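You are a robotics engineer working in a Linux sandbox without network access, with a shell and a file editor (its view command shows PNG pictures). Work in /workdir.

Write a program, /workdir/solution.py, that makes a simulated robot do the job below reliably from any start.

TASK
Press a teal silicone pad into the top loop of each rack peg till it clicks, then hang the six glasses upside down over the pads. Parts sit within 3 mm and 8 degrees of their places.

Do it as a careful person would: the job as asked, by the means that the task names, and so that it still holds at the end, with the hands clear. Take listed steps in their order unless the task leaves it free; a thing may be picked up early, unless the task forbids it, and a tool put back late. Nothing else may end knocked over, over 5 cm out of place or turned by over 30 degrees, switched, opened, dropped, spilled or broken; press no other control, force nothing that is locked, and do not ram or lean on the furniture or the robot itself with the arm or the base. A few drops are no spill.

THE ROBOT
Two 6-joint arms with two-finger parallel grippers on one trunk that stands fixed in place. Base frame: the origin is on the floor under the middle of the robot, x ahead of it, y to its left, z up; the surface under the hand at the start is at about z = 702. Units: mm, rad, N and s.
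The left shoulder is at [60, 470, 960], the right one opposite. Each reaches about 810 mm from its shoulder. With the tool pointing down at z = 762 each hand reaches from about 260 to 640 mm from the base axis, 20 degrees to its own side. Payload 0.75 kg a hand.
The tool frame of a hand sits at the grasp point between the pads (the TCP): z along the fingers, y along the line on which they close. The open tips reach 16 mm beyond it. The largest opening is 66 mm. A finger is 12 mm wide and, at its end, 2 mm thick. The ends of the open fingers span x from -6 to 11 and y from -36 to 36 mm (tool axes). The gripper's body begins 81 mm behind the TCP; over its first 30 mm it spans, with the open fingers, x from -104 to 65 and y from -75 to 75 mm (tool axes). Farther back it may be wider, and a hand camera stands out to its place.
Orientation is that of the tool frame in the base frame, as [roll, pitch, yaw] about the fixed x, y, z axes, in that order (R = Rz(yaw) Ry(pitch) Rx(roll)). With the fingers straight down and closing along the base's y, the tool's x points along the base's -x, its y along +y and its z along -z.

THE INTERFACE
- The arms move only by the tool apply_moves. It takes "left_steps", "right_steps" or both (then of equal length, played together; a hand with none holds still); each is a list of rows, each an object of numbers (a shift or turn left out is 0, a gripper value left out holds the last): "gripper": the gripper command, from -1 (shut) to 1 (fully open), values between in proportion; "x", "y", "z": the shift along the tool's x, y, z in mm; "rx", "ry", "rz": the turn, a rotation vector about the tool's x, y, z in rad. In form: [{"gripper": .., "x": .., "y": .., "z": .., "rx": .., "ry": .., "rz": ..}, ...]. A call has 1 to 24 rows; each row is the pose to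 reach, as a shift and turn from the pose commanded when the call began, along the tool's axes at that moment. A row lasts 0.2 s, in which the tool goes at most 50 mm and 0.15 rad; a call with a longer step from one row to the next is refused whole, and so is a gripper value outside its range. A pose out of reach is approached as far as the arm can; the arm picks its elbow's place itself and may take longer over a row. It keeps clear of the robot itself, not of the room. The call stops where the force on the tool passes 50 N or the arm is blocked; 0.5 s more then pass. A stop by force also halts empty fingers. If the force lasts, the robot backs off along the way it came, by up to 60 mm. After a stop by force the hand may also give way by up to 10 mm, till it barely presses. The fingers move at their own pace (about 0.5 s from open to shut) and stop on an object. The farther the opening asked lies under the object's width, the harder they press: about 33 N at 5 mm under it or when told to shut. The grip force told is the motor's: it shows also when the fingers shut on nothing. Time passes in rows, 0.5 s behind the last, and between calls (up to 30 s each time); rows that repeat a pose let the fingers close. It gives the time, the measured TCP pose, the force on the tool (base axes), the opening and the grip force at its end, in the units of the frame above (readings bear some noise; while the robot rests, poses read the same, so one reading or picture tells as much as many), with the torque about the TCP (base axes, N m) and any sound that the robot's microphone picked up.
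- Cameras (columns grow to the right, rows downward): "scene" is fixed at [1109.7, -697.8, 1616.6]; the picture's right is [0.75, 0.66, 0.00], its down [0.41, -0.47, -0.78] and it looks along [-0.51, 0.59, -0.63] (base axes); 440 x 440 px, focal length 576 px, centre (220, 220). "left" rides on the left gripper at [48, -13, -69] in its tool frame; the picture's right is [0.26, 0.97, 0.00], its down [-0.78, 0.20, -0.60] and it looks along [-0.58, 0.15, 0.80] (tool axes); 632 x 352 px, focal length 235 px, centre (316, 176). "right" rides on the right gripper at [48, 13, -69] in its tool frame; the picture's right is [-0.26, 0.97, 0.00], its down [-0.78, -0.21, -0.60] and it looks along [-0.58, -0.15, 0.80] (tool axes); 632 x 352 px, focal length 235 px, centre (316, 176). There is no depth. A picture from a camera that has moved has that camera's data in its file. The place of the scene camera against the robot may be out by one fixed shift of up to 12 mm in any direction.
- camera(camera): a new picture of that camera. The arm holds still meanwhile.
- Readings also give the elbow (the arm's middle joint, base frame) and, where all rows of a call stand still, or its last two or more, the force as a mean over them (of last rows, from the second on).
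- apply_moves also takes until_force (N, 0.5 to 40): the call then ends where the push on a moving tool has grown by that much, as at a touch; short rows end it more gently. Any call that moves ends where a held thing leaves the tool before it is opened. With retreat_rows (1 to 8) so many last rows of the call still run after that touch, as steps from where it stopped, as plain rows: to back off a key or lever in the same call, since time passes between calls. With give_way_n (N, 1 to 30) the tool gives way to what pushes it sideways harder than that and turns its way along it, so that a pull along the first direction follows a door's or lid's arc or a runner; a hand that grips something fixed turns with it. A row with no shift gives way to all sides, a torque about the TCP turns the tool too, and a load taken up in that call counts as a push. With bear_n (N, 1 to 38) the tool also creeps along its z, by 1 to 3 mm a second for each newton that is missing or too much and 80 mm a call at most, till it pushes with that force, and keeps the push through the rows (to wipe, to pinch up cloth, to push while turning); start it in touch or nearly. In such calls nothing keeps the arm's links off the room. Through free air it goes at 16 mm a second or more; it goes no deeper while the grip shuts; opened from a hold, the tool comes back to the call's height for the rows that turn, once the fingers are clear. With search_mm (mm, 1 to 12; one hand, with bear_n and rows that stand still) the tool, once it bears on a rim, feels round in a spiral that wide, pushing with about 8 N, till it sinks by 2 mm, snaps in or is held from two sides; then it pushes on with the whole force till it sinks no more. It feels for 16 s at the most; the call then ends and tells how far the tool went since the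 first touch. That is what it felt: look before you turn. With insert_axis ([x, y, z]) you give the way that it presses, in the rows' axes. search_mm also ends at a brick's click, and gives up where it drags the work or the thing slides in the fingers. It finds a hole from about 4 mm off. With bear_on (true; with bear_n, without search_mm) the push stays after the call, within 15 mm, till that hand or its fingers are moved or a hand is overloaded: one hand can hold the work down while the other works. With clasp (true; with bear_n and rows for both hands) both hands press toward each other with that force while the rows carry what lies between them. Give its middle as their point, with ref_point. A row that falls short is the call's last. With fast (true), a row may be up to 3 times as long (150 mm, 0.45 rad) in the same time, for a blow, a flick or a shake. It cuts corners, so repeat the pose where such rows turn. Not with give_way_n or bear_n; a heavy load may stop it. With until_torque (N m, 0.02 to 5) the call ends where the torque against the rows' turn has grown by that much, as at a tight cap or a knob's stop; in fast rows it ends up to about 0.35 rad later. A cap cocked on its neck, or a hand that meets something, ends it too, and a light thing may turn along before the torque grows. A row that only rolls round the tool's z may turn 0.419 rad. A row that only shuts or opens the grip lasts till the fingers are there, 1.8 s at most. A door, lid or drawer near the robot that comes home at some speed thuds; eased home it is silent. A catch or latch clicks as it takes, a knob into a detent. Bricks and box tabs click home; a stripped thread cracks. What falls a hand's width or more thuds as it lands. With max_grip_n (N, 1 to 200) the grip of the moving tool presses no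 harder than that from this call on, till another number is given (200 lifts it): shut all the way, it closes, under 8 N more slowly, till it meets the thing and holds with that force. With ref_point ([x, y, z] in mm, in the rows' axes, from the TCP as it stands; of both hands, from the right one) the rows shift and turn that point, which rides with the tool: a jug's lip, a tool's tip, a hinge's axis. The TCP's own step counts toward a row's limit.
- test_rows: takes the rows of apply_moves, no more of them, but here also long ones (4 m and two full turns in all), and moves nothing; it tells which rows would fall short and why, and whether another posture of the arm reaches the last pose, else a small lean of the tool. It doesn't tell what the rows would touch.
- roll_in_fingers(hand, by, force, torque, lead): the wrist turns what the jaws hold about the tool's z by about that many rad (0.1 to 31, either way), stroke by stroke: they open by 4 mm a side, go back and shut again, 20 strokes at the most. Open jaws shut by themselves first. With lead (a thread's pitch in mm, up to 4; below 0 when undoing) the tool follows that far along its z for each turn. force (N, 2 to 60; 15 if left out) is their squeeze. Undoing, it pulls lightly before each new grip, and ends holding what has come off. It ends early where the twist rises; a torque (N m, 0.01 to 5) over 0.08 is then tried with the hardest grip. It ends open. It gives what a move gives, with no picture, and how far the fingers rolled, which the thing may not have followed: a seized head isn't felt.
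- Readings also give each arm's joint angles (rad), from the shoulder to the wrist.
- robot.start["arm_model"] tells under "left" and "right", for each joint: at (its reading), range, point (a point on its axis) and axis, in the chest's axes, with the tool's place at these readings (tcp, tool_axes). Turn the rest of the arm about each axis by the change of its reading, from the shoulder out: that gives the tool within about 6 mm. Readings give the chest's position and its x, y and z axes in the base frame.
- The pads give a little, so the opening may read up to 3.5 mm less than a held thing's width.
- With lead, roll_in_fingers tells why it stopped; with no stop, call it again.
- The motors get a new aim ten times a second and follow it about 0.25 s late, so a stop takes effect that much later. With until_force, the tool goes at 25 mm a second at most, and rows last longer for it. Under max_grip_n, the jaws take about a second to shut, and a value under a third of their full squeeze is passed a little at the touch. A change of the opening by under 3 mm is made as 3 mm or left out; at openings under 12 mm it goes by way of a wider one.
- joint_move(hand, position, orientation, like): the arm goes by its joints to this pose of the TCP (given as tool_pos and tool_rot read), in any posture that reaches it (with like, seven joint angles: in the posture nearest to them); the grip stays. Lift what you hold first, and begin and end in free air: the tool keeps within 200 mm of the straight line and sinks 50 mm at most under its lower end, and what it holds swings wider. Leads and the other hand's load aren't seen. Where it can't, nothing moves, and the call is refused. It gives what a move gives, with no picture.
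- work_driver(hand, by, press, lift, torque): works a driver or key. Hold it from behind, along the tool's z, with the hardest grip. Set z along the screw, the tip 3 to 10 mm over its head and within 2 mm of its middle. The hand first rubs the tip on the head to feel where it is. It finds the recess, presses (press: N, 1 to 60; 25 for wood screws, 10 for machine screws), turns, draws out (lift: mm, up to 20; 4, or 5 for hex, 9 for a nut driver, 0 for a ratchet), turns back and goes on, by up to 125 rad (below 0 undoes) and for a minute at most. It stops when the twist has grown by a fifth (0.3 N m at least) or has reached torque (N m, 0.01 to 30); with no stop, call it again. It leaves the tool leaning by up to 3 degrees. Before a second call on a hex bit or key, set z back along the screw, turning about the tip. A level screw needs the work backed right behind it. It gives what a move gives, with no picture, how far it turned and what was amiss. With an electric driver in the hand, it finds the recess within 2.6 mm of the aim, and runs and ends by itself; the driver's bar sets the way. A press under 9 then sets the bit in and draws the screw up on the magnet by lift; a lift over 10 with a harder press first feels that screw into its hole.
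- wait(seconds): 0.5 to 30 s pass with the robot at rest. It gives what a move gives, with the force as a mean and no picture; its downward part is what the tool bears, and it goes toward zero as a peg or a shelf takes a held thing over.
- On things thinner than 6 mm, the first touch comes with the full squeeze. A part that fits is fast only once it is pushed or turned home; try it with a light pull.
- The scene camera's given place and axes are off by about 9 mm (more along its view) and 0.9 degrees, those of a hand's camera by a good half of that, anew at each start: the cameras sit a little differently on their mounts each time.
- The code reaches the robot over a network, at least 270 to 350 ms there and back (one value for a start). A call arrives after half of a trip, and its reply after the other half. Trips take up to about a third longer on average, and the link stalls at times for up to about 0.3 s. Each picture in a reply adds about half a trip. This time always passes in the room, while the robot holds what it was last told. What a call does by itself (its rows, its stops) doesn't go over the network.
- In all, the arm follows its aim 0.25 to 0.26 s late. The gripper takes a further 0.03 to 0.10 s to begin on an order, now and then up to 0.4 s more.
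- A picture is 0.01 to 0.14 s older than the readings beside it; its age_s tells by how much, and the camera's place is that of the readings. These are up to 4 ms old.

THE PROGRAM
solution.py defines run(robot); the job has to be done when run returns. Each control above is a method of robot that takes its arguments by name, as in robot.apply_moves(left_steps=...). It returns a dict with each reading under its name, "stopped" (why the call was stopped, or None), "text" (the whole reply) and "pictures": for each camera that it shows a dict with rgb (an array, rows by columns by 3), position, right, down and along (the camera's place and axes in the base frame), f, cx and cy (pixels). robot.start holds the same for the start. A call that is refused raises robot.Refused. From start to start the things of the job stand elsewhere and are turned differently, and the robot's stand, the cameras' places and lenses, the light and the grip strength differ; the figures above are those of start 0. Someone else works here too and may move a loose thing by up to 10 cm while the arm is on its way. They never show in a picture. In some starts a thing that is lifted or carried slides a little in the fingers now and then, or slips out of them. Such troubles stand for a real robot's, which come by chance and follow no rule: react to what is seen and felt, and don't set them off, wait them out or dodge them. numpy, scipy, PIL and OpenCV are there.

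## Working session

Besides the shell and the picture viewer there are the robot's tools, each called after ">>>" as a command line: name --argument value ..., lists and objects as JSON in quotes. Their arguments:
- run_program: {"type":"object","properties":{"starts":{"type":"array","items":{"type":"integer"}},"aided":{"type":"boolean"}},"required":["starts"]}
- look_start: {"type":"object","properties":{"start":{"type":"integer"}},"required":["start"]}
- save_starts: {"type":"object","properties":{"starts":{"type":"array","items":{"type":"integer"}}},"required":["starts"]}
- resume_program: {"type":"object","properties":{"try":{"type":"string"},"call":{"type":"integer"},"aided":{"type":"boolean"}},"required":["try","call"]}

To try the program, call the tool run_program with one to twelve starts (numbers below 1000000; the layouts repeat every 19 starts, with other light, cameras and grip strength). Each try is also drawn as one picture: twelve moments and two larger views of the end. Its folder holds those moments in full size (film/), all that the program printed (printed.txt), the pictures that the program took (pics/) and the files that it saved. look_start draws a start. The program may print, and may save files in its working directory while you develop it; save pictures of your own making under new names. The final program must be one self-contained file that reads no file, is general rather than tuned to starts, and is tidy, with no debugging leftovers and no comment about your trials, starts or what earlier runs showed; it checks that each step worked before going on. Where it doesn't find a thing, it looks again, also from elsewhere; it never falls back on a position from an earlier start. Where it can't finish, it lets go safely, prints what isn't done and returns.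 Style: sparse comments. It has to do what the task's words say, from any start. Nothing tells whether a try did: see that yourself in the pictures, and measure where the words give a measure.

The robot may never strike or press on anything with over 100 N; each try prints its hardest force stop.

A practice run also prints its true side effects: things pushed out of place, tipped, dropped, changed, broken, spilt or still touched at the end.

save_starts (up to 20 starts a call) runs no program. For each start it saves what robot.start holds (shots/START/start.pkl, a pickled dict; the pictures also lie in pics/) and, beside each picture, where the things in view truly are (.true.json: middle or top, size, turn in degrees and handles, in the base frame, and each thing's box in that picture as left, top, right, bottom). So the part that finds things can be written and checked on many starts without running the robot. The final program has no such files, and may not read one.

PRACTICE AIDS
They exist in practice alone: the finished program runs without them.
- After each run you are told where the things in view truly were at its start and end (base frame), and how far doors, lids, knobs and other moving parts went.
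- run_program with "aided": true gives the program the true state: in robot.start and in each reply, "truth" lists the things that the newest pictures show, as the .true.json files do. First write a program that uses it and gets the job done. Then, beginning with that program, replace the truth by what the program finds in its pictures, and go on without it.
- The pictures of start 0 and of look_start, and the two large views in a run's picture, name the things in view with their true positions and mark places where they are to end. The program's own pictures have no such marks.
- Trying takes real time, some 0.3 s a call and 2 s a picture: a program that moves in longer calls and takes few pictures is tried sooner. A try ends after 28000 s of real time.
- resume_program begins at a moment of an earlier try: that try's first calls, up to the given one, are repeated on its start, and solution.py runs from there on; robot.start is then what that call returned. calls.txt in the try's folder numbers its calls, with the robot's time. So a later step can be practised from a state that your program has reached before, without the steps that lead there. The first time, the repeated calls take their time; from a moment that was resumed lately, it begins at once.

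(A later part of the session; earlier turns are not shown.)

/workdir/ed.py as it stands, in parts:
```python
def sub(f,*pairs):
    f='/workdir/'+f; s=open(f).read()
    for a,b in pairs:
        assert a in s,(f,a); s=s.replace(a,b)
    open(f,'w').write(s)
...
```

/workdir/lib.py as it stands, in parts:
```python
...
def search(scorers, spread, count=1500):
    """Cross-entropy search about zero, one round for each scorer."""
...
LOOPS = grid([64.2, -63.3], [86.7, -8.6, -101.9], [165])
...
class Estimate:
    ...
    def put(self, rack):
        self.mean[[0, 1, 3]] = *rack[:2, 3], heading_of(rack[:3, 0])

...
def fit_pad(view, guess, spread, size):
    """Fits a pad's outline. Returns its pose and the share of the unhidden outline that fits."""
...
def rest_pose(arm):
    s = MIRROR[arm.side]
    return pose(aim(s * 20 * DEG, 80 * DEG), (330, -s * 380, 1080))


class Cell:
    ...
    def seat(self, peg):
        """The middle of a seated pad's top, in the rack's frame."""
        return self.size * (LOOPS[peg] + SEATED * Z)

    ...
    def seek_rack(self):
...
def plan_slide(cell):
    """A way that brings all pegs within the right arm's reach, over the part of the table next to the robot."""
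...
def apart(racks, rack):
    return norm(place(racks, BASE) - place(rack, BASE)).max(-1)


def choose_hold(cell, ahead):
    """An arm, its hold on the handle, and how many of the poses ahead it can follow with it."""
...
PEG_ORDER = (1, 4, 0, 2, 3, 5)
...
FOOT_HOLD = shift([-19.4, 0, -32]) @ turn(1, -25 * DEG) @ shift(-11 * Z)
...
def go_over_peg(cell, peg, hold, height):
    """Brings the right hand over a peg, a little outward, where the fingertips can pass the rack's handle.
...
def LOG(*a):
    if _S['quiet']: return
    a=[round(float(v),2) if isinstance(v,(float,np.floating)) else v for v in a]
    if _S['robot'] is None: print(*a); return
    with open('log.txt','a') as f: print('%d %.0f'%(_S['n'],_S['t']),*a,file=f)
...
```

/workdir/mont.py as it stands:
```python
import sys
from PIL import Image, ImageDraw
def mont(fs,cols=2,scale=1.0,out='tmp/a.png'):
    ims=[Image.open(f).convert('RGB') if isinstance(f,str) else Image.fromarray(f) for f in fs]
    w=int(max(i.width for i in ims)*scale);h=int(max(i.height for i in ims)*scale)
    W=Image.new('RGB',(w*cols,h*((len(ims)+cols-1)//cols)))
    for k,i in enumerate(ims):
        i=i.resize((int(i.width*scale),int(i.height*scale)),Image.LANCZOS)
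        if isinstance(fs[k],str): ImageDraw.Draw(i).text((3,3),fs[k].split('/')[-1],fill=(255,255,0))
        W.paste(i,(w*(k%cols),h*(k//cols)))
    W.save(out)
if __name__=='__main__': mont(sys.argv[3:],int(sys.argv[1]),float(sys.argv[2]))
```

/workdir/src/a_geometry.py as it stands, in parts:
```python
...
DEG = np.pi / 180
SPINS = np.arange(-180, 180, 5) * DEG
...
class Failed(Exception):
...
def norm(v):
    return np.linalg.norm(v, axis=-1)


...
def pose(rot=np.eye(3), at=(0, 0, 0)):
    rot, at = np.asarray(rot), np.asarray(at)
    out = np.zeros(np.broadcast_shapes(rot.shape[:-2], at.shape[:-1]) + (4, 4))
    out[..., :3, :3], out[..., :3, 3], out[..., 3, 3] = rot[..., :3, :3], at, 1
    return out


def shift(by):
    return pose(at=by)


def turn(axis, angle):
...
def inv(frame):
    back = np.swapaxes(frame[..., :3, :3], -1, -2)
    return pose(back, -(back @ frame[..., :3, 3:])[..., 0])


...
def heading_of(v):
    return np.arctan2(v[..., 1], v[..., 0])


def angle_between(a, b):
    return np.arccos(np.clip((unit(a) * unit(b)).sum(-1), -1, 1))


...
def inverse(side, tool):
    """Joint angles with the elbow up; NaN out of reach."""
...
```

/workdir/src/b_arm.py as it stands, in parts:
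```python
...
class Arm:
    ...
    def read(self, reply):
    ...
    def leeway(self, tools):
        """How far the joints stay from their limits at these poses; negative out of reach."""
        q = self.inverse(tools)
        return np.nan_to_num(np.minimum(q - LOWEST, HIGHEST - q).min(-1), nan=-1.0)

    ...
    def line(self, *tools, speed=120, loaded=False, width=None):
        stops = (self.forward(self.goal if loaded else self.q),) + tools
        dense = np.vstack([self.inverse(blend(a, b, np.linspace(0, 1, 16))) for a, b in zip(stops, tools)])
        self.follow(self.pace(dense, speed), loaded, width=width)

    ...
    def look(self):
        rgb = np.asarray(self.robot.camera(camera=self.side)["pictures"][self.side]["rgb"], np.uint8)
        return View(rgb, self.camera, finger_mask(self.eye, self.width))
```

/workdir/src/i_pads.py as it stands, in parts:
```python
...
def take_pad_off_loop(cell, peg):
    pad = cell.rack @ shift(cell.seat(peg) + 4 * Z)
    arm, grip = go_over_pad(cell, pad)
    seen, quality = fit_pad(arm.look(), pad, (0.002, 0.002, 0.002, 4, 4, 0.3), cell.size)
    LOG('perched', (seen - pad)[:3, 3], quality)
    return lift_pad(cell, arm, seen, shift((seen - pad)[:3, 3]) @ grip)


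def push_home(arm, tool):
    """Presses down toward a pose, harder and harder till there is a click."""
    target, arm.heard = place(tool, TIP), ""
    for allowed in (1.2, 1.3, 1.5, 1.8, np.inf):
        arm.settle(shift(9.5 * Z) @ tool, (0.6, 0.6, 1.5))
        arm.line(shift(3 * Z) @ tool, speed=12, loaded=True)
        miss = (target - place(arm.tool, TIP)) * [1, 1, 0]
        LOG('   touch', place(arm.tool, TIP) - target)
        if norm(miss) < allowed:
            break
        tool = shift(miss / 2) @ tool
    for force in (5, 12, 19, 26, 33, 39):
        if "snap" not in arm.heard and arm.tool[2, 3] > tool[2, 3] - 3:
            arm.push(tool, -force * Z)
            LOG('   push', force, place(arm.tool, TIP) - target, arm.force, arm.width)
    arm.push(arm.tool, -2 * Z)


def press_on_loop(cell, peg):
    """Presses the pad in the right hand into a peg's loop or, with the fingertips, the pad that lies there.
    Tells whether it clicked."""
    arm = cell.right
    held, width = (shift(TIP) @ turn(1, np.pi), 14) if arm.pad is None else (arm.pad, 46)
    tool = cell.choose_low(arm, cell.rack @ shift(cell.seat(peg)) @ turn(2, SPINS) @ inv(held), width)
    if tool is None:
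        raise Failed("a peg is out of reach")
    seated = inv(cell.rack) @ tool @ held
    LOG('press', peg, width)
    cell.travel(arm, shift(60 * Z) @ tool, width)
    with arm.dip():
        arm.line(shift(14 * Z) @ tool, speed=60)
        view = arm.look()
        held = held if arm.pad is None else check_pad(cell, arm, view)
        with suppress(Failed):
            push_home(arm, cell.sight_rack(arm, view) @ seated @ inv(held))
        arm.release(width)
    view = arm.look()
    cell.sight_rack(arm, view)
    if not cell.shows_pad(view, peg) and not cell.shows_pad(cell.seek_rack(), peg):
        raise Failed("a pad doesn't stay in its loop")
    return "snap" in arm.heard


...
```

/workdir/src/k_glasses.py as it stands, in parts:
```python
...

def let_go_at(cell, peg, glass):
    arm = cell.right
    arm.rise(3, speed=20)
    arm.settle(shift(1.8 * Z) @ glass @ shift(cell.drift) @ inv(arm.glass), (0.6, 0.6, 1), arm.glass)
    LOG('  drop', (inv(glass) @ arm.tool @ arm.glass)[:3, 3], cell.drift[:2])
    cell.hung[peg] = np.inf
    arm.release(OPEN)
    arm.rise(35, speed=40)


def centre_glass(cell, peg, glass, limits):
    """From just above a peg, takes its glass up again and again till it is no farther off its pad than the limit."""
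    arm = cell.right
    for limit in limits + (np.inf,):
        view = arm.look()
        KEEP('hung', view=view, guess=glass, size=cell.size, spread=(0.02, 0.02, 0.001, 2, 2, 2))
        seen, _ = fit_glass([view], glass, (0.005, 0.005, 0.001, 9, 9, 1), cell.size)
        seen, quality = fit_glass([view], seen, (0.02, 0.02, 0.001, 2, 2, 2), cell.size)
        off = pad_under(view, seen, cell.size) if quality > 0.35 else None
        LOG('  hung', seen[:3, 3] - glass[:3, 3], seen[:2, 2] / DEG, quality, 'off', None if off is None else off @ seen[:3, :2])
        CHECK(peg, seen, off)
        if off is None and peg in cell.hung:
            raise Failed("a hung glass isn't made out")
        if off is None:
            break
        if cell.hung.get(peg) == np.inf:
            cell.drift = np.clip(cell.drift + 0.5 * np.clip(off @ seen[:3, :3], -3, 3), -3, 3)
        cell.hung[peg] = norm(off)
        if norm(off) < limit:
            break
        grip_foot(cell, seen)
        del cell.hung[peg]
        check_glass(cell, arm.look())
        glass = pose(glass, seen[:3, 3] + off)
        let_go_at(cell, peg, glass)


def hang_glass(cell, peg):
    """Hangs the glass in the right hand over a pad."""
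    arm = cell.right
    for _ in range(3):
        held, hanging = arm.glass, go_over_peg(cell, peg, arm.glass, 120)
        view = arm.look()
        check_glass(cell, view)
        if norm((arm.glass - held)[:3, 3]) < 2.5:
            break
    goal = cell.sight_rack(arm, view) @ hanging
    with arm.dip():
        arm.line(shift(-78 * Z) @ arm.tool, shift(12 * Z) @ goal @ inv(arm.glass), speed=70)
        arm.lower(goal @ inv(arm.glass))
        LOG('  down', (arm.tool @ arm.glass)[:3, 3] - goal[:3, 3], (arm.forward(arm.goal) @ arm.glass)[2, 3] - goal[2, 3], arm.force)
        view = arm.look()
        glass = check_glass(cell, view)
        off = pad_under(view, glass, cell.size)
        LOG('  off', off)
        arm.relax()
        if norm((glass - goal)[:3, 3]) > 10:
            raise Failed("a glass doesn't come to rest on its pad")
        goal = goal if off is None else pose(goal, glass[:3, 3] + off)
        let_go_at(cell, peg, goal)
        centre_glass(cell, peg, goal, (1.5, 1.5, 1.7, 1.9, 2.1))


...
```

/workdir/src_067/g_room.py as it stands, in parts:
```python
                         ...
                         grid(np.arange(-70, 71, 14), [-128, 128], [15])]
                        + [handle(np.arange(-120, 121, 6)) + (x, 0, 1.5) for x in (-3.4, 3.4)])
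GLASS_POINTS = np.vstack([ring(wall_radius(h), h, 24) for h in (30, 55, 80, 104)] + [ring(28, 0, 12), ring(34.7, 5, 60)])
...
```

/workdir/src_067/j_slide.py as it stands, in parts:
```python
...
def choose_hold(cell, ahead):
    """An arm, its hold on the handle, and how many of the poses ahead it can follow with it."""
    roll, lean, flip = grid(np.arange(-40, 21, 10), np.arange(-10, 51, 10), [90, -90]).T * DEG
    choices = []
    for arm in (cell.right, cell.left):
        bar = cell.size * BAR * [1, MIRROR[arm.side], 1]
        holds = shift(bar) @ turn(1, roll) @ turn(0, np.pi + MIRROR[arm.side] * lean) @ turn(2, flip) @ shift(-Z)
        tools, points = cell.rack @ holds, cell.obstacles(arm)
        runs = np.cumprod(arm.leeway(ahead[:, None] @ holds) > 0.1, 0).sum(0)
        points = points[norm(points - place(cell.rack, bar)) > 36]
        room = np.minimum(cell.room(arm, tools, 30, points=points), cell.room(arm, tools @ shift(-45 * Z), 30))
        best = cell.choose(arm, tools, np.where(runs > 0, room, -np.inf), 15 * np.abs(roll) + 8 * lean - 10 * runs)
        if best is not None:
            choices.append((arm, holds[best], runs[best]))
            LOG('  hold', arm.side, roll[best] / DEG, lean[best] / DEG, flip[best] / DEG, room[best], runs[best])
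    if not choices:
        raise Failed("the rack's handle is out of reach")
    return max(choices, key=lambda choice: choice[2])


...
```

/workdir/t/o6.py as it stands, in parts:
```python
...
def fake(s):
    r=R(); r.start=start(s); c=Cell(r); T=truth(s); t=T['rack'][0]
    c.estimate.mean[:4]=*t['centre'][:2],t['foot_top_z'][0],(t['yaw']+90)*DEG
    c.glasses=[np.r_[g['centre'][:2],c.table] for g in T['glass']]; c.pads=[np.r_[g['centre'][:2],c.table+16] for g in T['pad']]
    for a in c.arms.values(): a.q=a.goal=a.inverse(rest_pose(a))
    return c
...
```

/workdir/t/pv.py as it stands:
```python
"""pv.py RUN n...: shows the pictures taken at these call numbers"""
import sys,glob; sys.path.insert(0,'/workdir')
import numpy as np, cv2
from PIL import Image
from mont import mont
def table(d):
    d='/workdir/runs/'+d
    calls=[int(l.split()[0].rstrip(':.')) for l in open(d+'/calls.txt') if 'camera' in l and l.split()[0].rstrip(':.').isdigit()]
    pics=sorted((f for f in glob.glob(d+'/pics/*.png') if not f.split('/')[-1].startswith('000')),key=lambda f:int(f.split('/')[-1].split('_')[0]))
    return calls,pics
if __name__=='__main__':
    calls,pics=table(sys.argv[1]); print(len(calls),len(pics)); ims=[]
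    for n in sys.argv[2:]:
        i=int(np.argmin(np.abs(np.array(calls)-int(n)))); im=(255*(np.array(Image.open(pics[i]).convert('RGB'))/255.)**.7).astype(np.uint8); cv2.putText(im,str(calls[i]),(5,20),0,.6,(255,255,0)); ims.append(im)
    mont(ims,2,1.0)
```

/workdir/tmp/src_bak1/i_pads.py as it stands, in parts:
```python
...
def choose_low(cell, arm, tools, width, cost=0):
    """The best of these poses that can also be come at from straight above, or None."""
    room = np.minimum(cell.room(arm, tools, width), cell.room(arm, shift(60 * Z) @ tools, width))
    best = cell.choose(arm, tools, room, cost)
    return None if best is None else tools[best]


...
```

View /workdir/tmp/a.png

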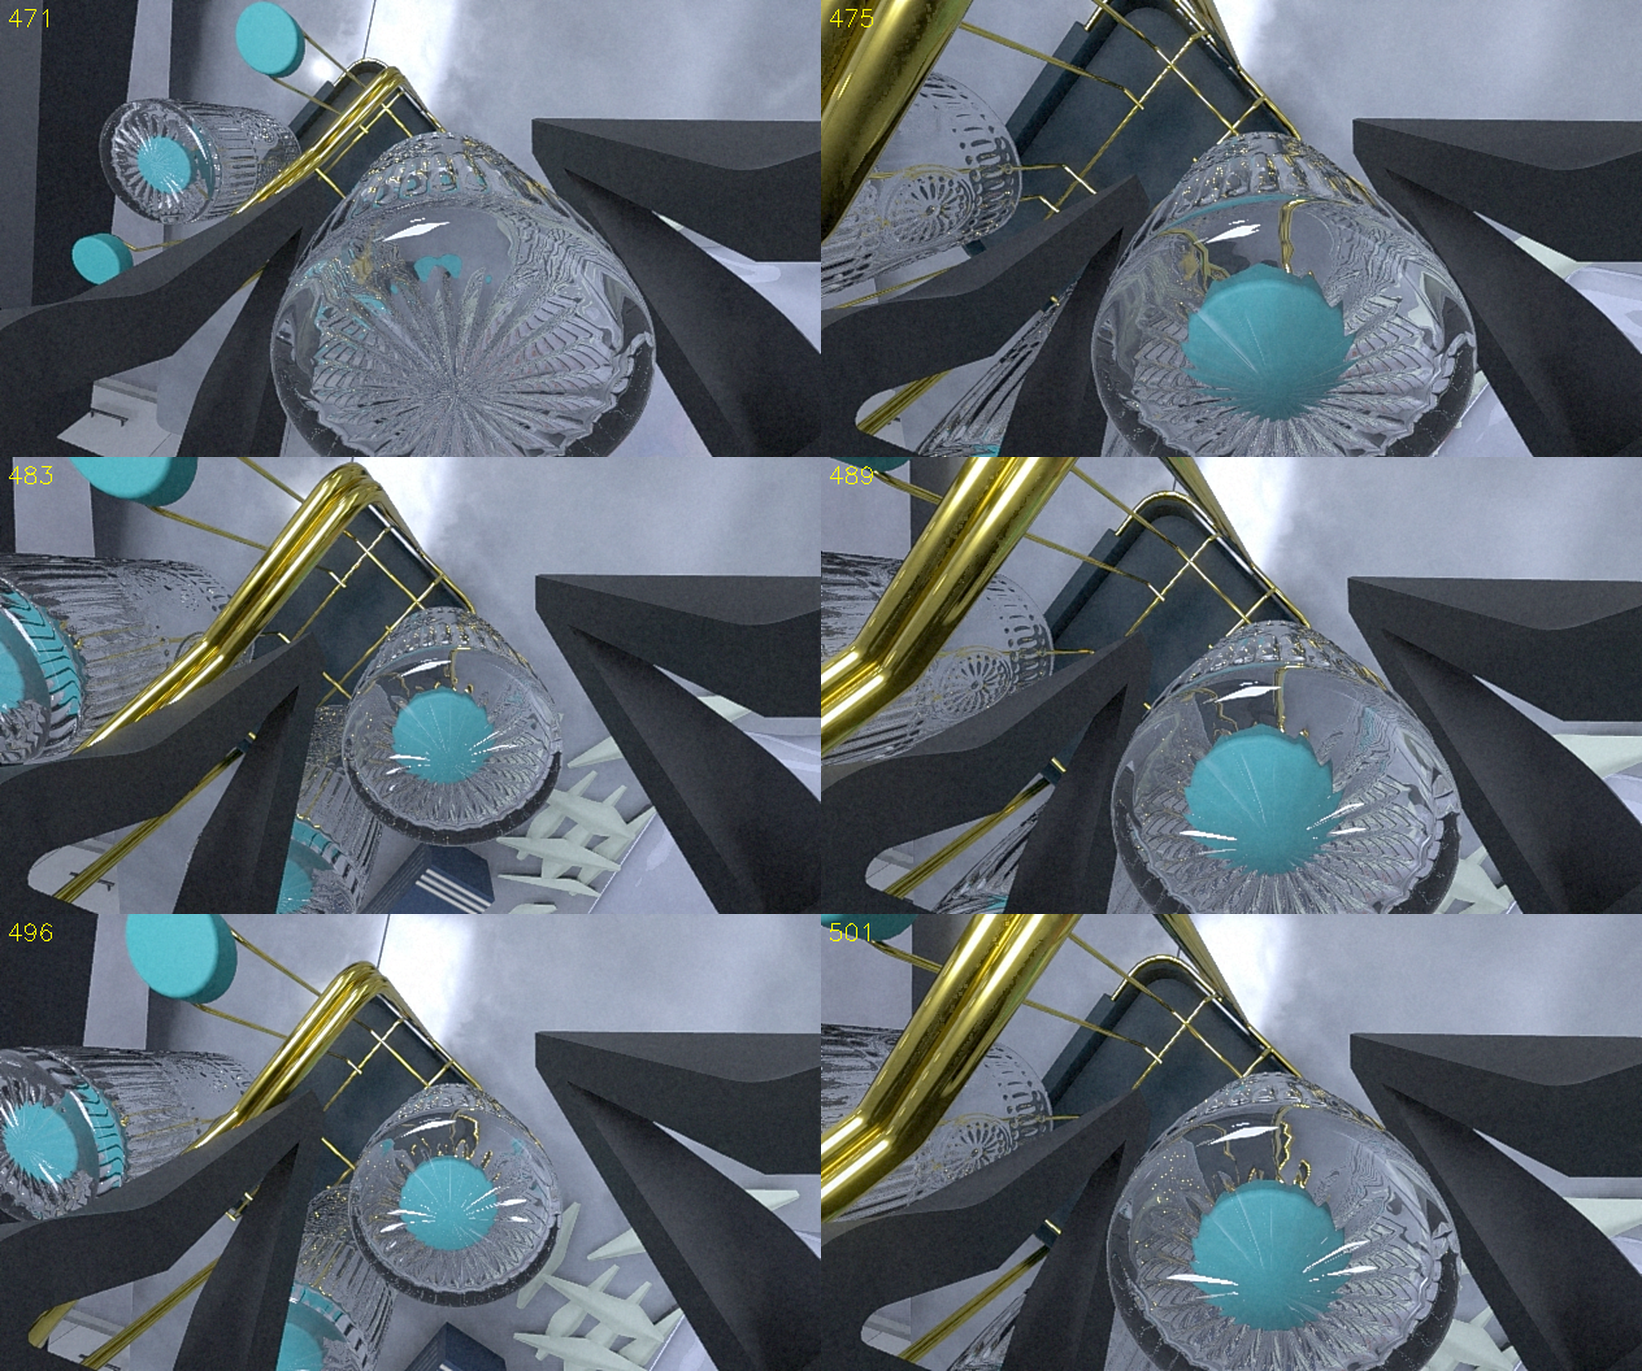

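```bash
cd /workdir && cat > t/nudge.py <<'EOF'
import sys,glob,re
for pre in sys.argv[1:]:
  for d in sorted(glob.glob('/workdir/runs/'+pre+'*')):
    out=[];last=None
    try: L=open(d+'/log.txt').read().split('\n')
    except: continue
    for l in L:
        m=re.search(r'TRUEOFF (\d).*rack \[\((.*?)\)',l)
        if m:
            v=[float(x) for x in m.group(2).split(',')]
            if last: 
                dd=[a-b for a,b in zip(v,last)]
                out.append(m.group(1)+(':'+','.join('%d'%x for x in dd) if max(map(abs,dd))>1 else ''))
            last=v
    print(d.split('/')[-1],' '.join(out))
EOF
python t/nudge.py 058 063 067; grep -h " hang [0-5]" runs/067*/log.txt | awk '{print $4,$5,$6}' | sort | uniq -c | sort -k2,2 -k1,1nr | head -70
```

```text
058_start10 
058_start5 
058_start7 
063_start0 1 1 4 0 0 0 0 0 2 3 3 3 3 3 3
063_start14 4 0 2 3 5 1 4 0 2 3 5
063_start17 1 1 4 4 0 2 3 5 5 1 4 0 2 3 5
063_start8 4
067_start0 4 4 4 0 0 2 3 3 3 5 5 1 4 0 2 3 3 5
067_start10 4 0:-6,3,2 0:-4,1,2 0:-4,1,1 2 2 2 3:19,14,-5 3 5 1 4 0 2 3 5
067_start11 1 4 0:-6,4,3 0:-3,1,1 2 2 2 3 5 1 4 0 2 3 5
067_start5 4 0 2 3 5 1 4 0 2 3 5
067_start7 4 0:-2,1,0 0 0 2 3 3 3 5 5 1 4 0 2 3 5
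067_start8 4 0 2 2 3 3 5 1 4 0 2 3 5
      4 0 26.25 5.46
      4 0 26.25 5.47
      2 0 26.25 5.48
      2 0 26.25 5.51
      1 0 30.0 4.39
      1 0 30.0 4.58
      1 0 30.0 5.02
      3 1 0.0 15.79
      3 1 17.5 1.43
      2 1 17.5 1.42
      1 1 0.0 15.76
      1 1 0.0 15.8
      1 1 0.0 15.81
      1 1 0.0 16.63
      1 1 18.75 1.6
      1 1 6.25 10.23
      6 2 -26.25 4.81
      2 2 -26.25 4.79
      2 2 -26.25 4.8
      2 2 -26.25 4.85
      1 2 -30.0 5.43
      4 3 -26.25 5.46
      4 3 -26.25 5.47
      2 3 -26.25 5.48
      2 3 -26.25 5.51
      1 3 -27.5 4.7
      3 4 -17.5 1.43
      3 4 0.0 15.42
      2 4 -17.5 1.42
      1 4 -18.75 1.6
      1 4 0.0 15.39
      1 4 0.0 15.41
      1 4 0.0 15.43
      2 5 26.25 4.13
      2 5 26.25 4.14
      2 5 26.25 4.16
      2 5 26.25 4.17
      2 5 26.25 4.18
      2 5 26.25 4.28
      1 5 27.5 2.87
```

```bash
cd /workdir && cat > t/press.py <<'EOF'
import sys,glob,re,numpy as np
num=lambda s:[float(x) for x in re.findall(r'-?\d+\.?\d*(?:e-?\d+)?',s)]
rows=[]
for pre in sys.argv[1:]:
  for d in sorted(glob.glob('/workdir/runs/'+pre+'*')):
    try: L=open(d+'/log.txt').read().split('\n')
    except: continue
    head=0;cur=None
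    for l in L:
        if 'slide: off' in l: head=np.radians(num(l)[-1])
        if ' press ' in l:
            cur=dict(d=d.split('/')[-1],peg=int(num(l)[2]),p=[],snap=False,head=head); rows.append(cur)
        if cur and ' push ' in l: cur['p'].append(num(l)[2:6])
        if cur and 'snap' in l: cur['snap']=True
out=[]
for r in rows:
    if not r['p']: continue
    p=np.array(r['p']); c,s=np.cos(r['head']),np.sin(r['head']); k=p[min(1,len(p)-1)]
    inward=(k[1]*c+k[2]*s)*(-1 if r['peg']<3 else 1); along=-k[1]*s+k[2]*c
    out.append((np.hypot(inward,along),r['d'],r['peg'],round(inward,1),round(along,1),'z',k[3],'F',p[-1,0],p[-1,3],r['snap']))
print(len(out),sum(not o[-1] for o in out))
for o in sorted(out,reverse=True):
    if o[0]>1.15 or not o[-1]: print(*o[1:])
print(np.bincount([int(o[8]) for o in out if o[-1]])[[5,12,19,26,33,39]])
EOF
python t/press.py 063 067; grep -n "pad" runs/067_start11/printed.txt | head -20
```

```text
60 3
063_start14 5 1.1 2.7 z 2.94 F 33.0 -5.2 False
063_start14 2 -1.1 2.4 z 4.21 F 19.0 3.02 True
067_start11 4 -1.9 -1.7 z -1.66 F 39.0 -1.95 False
067_start7 1 -0.2 -1.9 z 2.92 F 19.0 2.29 True
063_start14 0 -1.0 1.4 z 2.99 F 26.0 1.99 True
063_start8 1 -0.8 1.5 z 2.96 F 19.0 1.84 True
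067_start11 4 1.3 0.9 z 3.5 F 39.0 0.3 False
063_start14 3 0.3 1.4 z 3.93 F 19.0 2.82 True
067_start11 2 -1.4 0.3 z 3.89 F 19.0 2.5 True
067_start5 2 -0.8 1.2 z 4.05 F 26.0 2.96 True
063_start14 5 0.5 1.3 z 3.26 F 26.0 2.03 True
063_start0 4 0.4 1.4 z 1.73 F 5.0 1.73 True
063_start17 4 0.2 1.3 z 3.02 F 19.0 1.93 True
063_start8 4 -0.2 1.2 z 2.24 F 19.0 1.33 True
063_start14 4 -0.2 1.2 z 2.44 F 26.0 1.09 True
067_start10 2 -0.6 1.0 z 3.23 F 19.0 2.43 True
067_start10 0 -0.2 1.2 z 2.86 F 26.0 1.86 True
063_start0 3 -0.7 0.9 z 2.81 F 5.0 2.81 True
067_start11 3 0.2 1.1 z 3.93 F 26.0 2.22 True
067_start11 1 -0.8 0.8 z 3.52 F 26.0 1.68 True
[14  6 19 15  2  1]
```

```bash
cd /workdir && python t/pv.py 067_start11 299 325 328 344 370 373 376 393
```

```text
179 179
```

View /workdir/tmp/a.png

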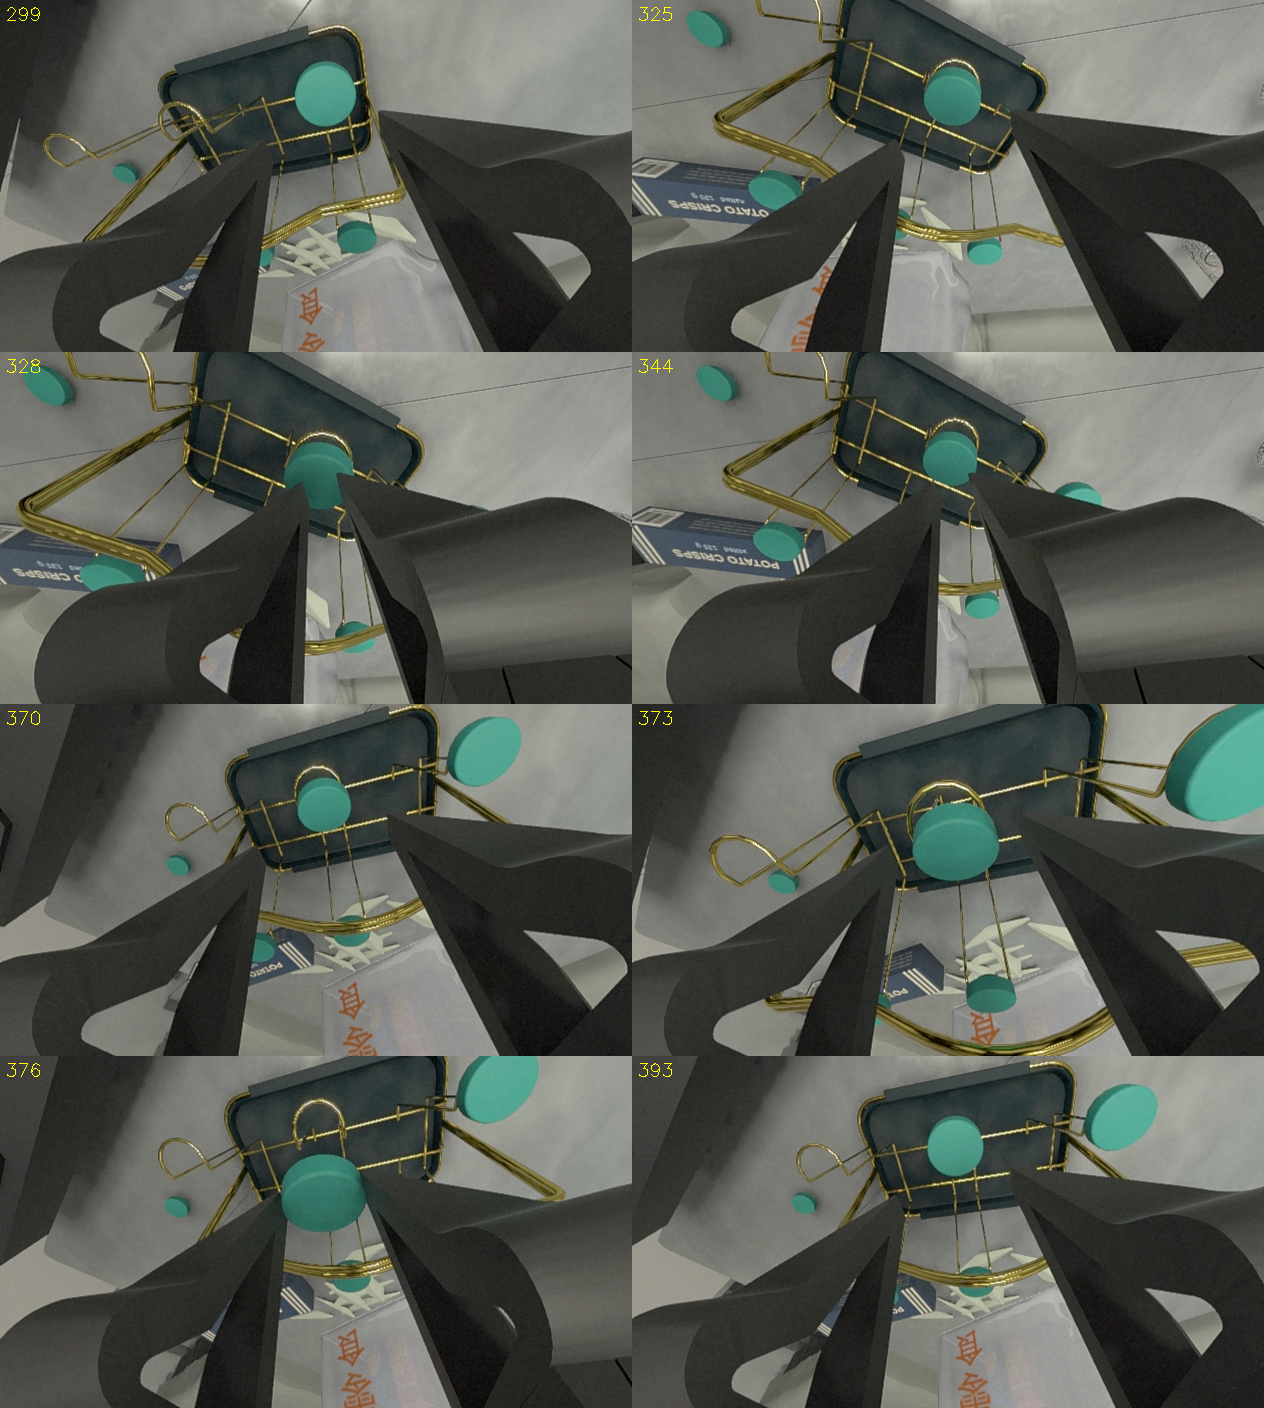

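```bash
cd /workdir && cat ed.py && cat > tmp/p.py <<'EOF'
import sys; sys.path.insert(0,'/workdir')
from ed import *
sub('src/i_pads.py',
('''    tool = cell.choose_low(arm, cell.rack @ shift(cell.seat(peg)) @ turn(2, SPINS) @ inv(held), width)
''','''    seat = cell.seat(peg) + 0.8 * np.sign(LOOPS[peg, 0]) * X  # a pad tips over toward its loop's open side
    tool = cell.choose_low(arm, cell.rack @ shift(seat) @ turn(2, SPINS) @ inv(held), width)
'''),
('''    """Presses down toward a pose, harder and harder till there is a click."""''',
 '''    """Touches down right over a pose, then presses harder and harder till there is a click."""'''),
('''    seen, quality = fit_pad(arm.look(), pad, (0.002, 0.002, 0.002, 4, 4, 0.3), cell.size)
    LOG('perched', (seen - pad)[:3, 3], quality)
''','''    seen, _ = fit_pad(arm.look(), pad, (0.002, 0.002, 0.002, 4, 4, 0.3), cell.size)
    LOG('perched', (seen - pad)[:3, 3], _)
'''))
sub('src/g_room.py',('for x in (-3.4, 3.4)]','for x in (-5.5, 5.5)]'))
sub('src/j_slide.py',
('''        runs = np.cumprod(arm.leeway(ahead[:, None] @ holds) > 0.1, 0).sum(0)
''','''        ease = np.min([arm.leeway(ahead[:, None] @ holds @ shift(-back * Z)) for back in (0, 45)], 0)
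        runs = np.cumprod(ease > 0.1, 0).sum(0)
'''))
sub('src/k_glasses.py',
('''        arm.line(shift(-78 * Z) @ arm.tool, shift(12 * Z) @ goal @ inv(arm.glass), speed=70)
''','''        entered, past_handle = shift(np.outer([-40, -78], Z)) @ arm.tool
        arm.line(entered, speed=50)
        if arm.tool[2, 3] > entered[2, 3] + 8:
            raise Failed("a glass catches on the way to its pad")
        arm.line(past_handle, shift(12 * Z) @ goal @ inv(arm.glass), speed=70)
'''),
('''        centre_glass(cell, peg, goal, (1.5, 1.5, 1.7, 1.9, 2.1))
''','''        goal = centre_glass(cell, peg, goal, (1.5, 1.5, 1.7, 1.9, 2.1))
    LOG('  nudged', (goal - cell.rack @ hanging)[:2, 3])
    if norm((goal - cell.rack @ hanging)[:2, 3]) > 4:
        cell.seek_rack()
'''),
('''        cell.hung[peg] = norm(off)
        if norm(off) < limit:
''','''        cell.hung[peg], glass = norm(off), pose(glass, seen[:3, 3] + off)
        if norm(off) < limit:
'''),
('''        glass = pose(glass, seen[:3, 3] + off)
        let_go_at(cell, peg, glass)
''','''        let_go_at(cell, peg, glass)
    return glass
'''),
('''till it is no farther off its pad than the limit."""''','''till it is no farther off its pad than the limit.
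    Returns the pose that it should have."""'''))
EOF
python tmp/p.py && python build.py && cat t/o14.py | head -70
```

```text
def sub(f,*pairs):
    f='/workdir/'+f; s=open(f).read()
    for a,b in pairs:
        assert a in s,(f,a); s=s.replace(a,b)
    open(f,'w').write(s)
def cut(f,a,b,new):
    f='/workdir/'+f; s=open(f).read(); i=s.index(a); j=s.index(b,i+1) if b else len(s)
    open(f,'w').write(s[:i]+new+s[j:])
"""kinematic dry run of the whole job; collects travel problems"""
import sys,time,pickle,copy; sys.path.insert(0,'/workdir'); sys.path.insert(0,'/workdir/t')
from o6 import *
lib._S['quiet']=True
def follow(self,path,loaded=False,rest=2,width=None):
    self.q=self.goal=path[-1]
    if width is not None: self.width=width
Arm.follow=follow
probs=[]
def travel(self,arm,tool,width=None):
    if self.at_work not in (arm.side,None):
        idle,self.at_work=self.arms[self.at_work],None; self.travel(idle,rest_pose(idle))
    self.at_work=arm.side
    for a in self.arms.values(): a.robot=None
    probs.append((copy.deepcopy(self),arm.side,tool,width)); arm.follow([arm.inverse(tool)],width=width)
def pick(c,i):
    spot=c.pads.pop(i); arm,grip=pad_grip(c,shift(spot)); c.travel(arm,shift(60*Z)@grip,52); arm.line(grip)
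    arm.pad=inv(arm.tool)@pose(turn(2,heading_of(arm.tool[:3,1])-np.pi/2),spot); arm.width=31; arm.rise(60); return arm
def pickg(c,i):
    arm,spot=c.left,c.glasses.pop(i); tools,lean=rim_grips(c,spot); grip=c.choose_low(arm,tools,30,50*lean)
    c.travel(arm,shift(60*Z)@grip,OPEN); arm.glass=inv(grip)@shift(spot); arm.width=4; return arm
if __name__=='__main__':
  Cell.travel=travel
  for s in range(19):
    c=fake(s); out=[]
    try:
      while True:
        c.way=plan_slide(c)
        pads=[i for i,p in enumerate(c.pads) if not pad_can_stay(c.way,p)]; pads.sort(key=lambda i: norm(c.pads[i]-SHOULDER['right']))
        gl=[i for i,p in enumerate(c.glasses) if in_the_way(c.way,p,60)]
        if gl: set_aside(c,pickg(c,gl[0])); out.append('G')
        elif pads: set_aside(c,pick(c,pads[0])); out.append('p%d,%d'%tuple(c.pads[-1][:2]))
        else: break
      c.estimate.put(c.way[-1]); c.right.q=c.right.inverse(rest_pose(c.right))
      while c.pads:
        arm=pick(c,0); out.append('%d'%(angle_between(arm.tool[:3,2],-Z)/DEG+.5))
        if arm is c.left or angle_between(arm.tool[:3,2],-Z)>20*DEG: set_aside(c,arm); continue
        peg=len(c.padded); tool=c.choose_low(arm,c.rack@shift(c.seat(peg))@turn(2,SPINS)@inv(arm.pad),46); c.travel(arm,shift(60*Z)@tool); arm.pad=None; arm.width=46; c.padded.add(peg)
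      while c.glasses:
        arm=pickg(c,np.argmin(nearest(c.glasses,SHOULDER['left'])))
        if angle_between(arm.tool[:3,2],-Z)>24*DEG: set_aside(c,arm); out.append('G'); continue
        offer,spin=plan_handover(c,arm.glass); out.append('h%d'%(offer[2,3]-c.table+.5)); c.travel(arm,offer@inv(arm.glass)); glass=offer@turn(2,spin); c.at_work=None
        c.travel(c.right,glass@shift(-100*Z)@inv(FOOT_HOLD),OPEN); c.right.glass=FOOT_HOLD; arm.glass=None; arm.width=24; arm.line(shift(60*glass[:3,2])@arm.tool); c.at_work='left'
        peg=(1,4,0,2,3,5)[len(c.hung)]; go_over_peg(c,peg,FOOT_HOLD,120); c.right.glass=None; c.hung[peg]=0
    except Failed as e: out.append(str(e))
    print(s,*out,len(probs))
  pickle.dump(probs,open('/workdir/tmp/probs.pkl','wb'))
```

```bash
cd /workdir && cat > t/o30.py <<'EOF'
import sys; sys.path.insert(0,'/workdir'); sys.path.insert(0,'/workdir/t')
from o14 import *
Cell.travel=travel
for s in range(19):
    c=fake(s); c.pads=[]; c.way=plan_slide(c); out=[]
    for way in (c.way,c.way[::-1]):
        for k in range(4):
            for a in c.arms.values(): a.q=a.inverse(rest_pose(a))
            if apart(way[-1],c.rack)<20: break
            ahead = way[min(np.argmin(apart(way, c.rack)) + 1, len(way) - 1):]
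            try: arm,hold,count=choose_hold(c,ahead)
            except Failed as e: out.append(str(e)); break
            out.append('%s%d(%d)'%(arm.side[0],count,angle_between(hold[:3,2],-Z)/DEG+.5)); c.estimate.put(ahead[count-1])
        out.append('off %d |'%apart(way[-1],c.rack))
        if not c.hung:
            c.glasses=[]; c.padded=set(range(6))
            for peg in PEG_ORDER:
                h=go_over_peg(c,peg,FOOT_HOLD,120); c.hung[peg]=0; out.append('%.0f'%((heading_of(h[:3,0])/DEG+90)%180-90))
    print(s,*out)
EOF
python t/o30.py
```

```text
0 r15(30) off 0 | 0 0 -25 24 25 -24 r15(22) off 0 |
1 r15(10) off 0 | 0 0 -25 24 25 -24 r15(14) off 0 |
2 r15(41) off 0 | 0 0 -25 24 25 -24 l15(44) off 0 |
3 r15(10) off 0 | 0 0 -25 24 25 -24 r15(14) off 0 |
4 r15(30) off 0 | 0 0 -25 24 25 -24 r15(31) off 0 |
5 r15(40) off 0 | 0 0 -25 24 25 -24 r15(31) off 0 |
6 r15(44) off 0 | 0 0 -25 24 25 -24 l15(44) off 0 |
7 r15(20) off 0 | 0 0 -25 24 25 -24 r15(22) off 0 |
8 r15(0) off 0 | 0 0 -25 24 25 -24 r15(0) off 0 |
9 r15(0) off 0 | 0 0 -25 24 25 -24 r15(10) off 0 |
10 r15(40) off 0 | 0 0 -25 24 25 -24 r15(30) off 0 |
11 r15(14) off 0 | 0 0 -25 24 25 -24 r15(22) off 0 |
12 r15(40) off 0 | 0 0 -25 24 25 -24 r15(30) off 0 |
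13 r15(41) off 0 | 0 0 -25 24 25 -24 l15(48) off 0 |
14 r15(40) off 0 | 0 0 -25 24 25 -24 r15(22) off 0 |
15 r15(40) off 0 | 0 0 -25 24 25 -24 r15(30) off 0 |
16 r15(30) off 0 | 0 0 -25 24 25 -24 r15(20) off 0 |
17 r15(30) off 0 | 0 0 -25 24 25 -24 r15(22) off 0 |
18 r15(20) off 0 | 0 0 -25 24 25 -24 r15(10) off 0 |
```

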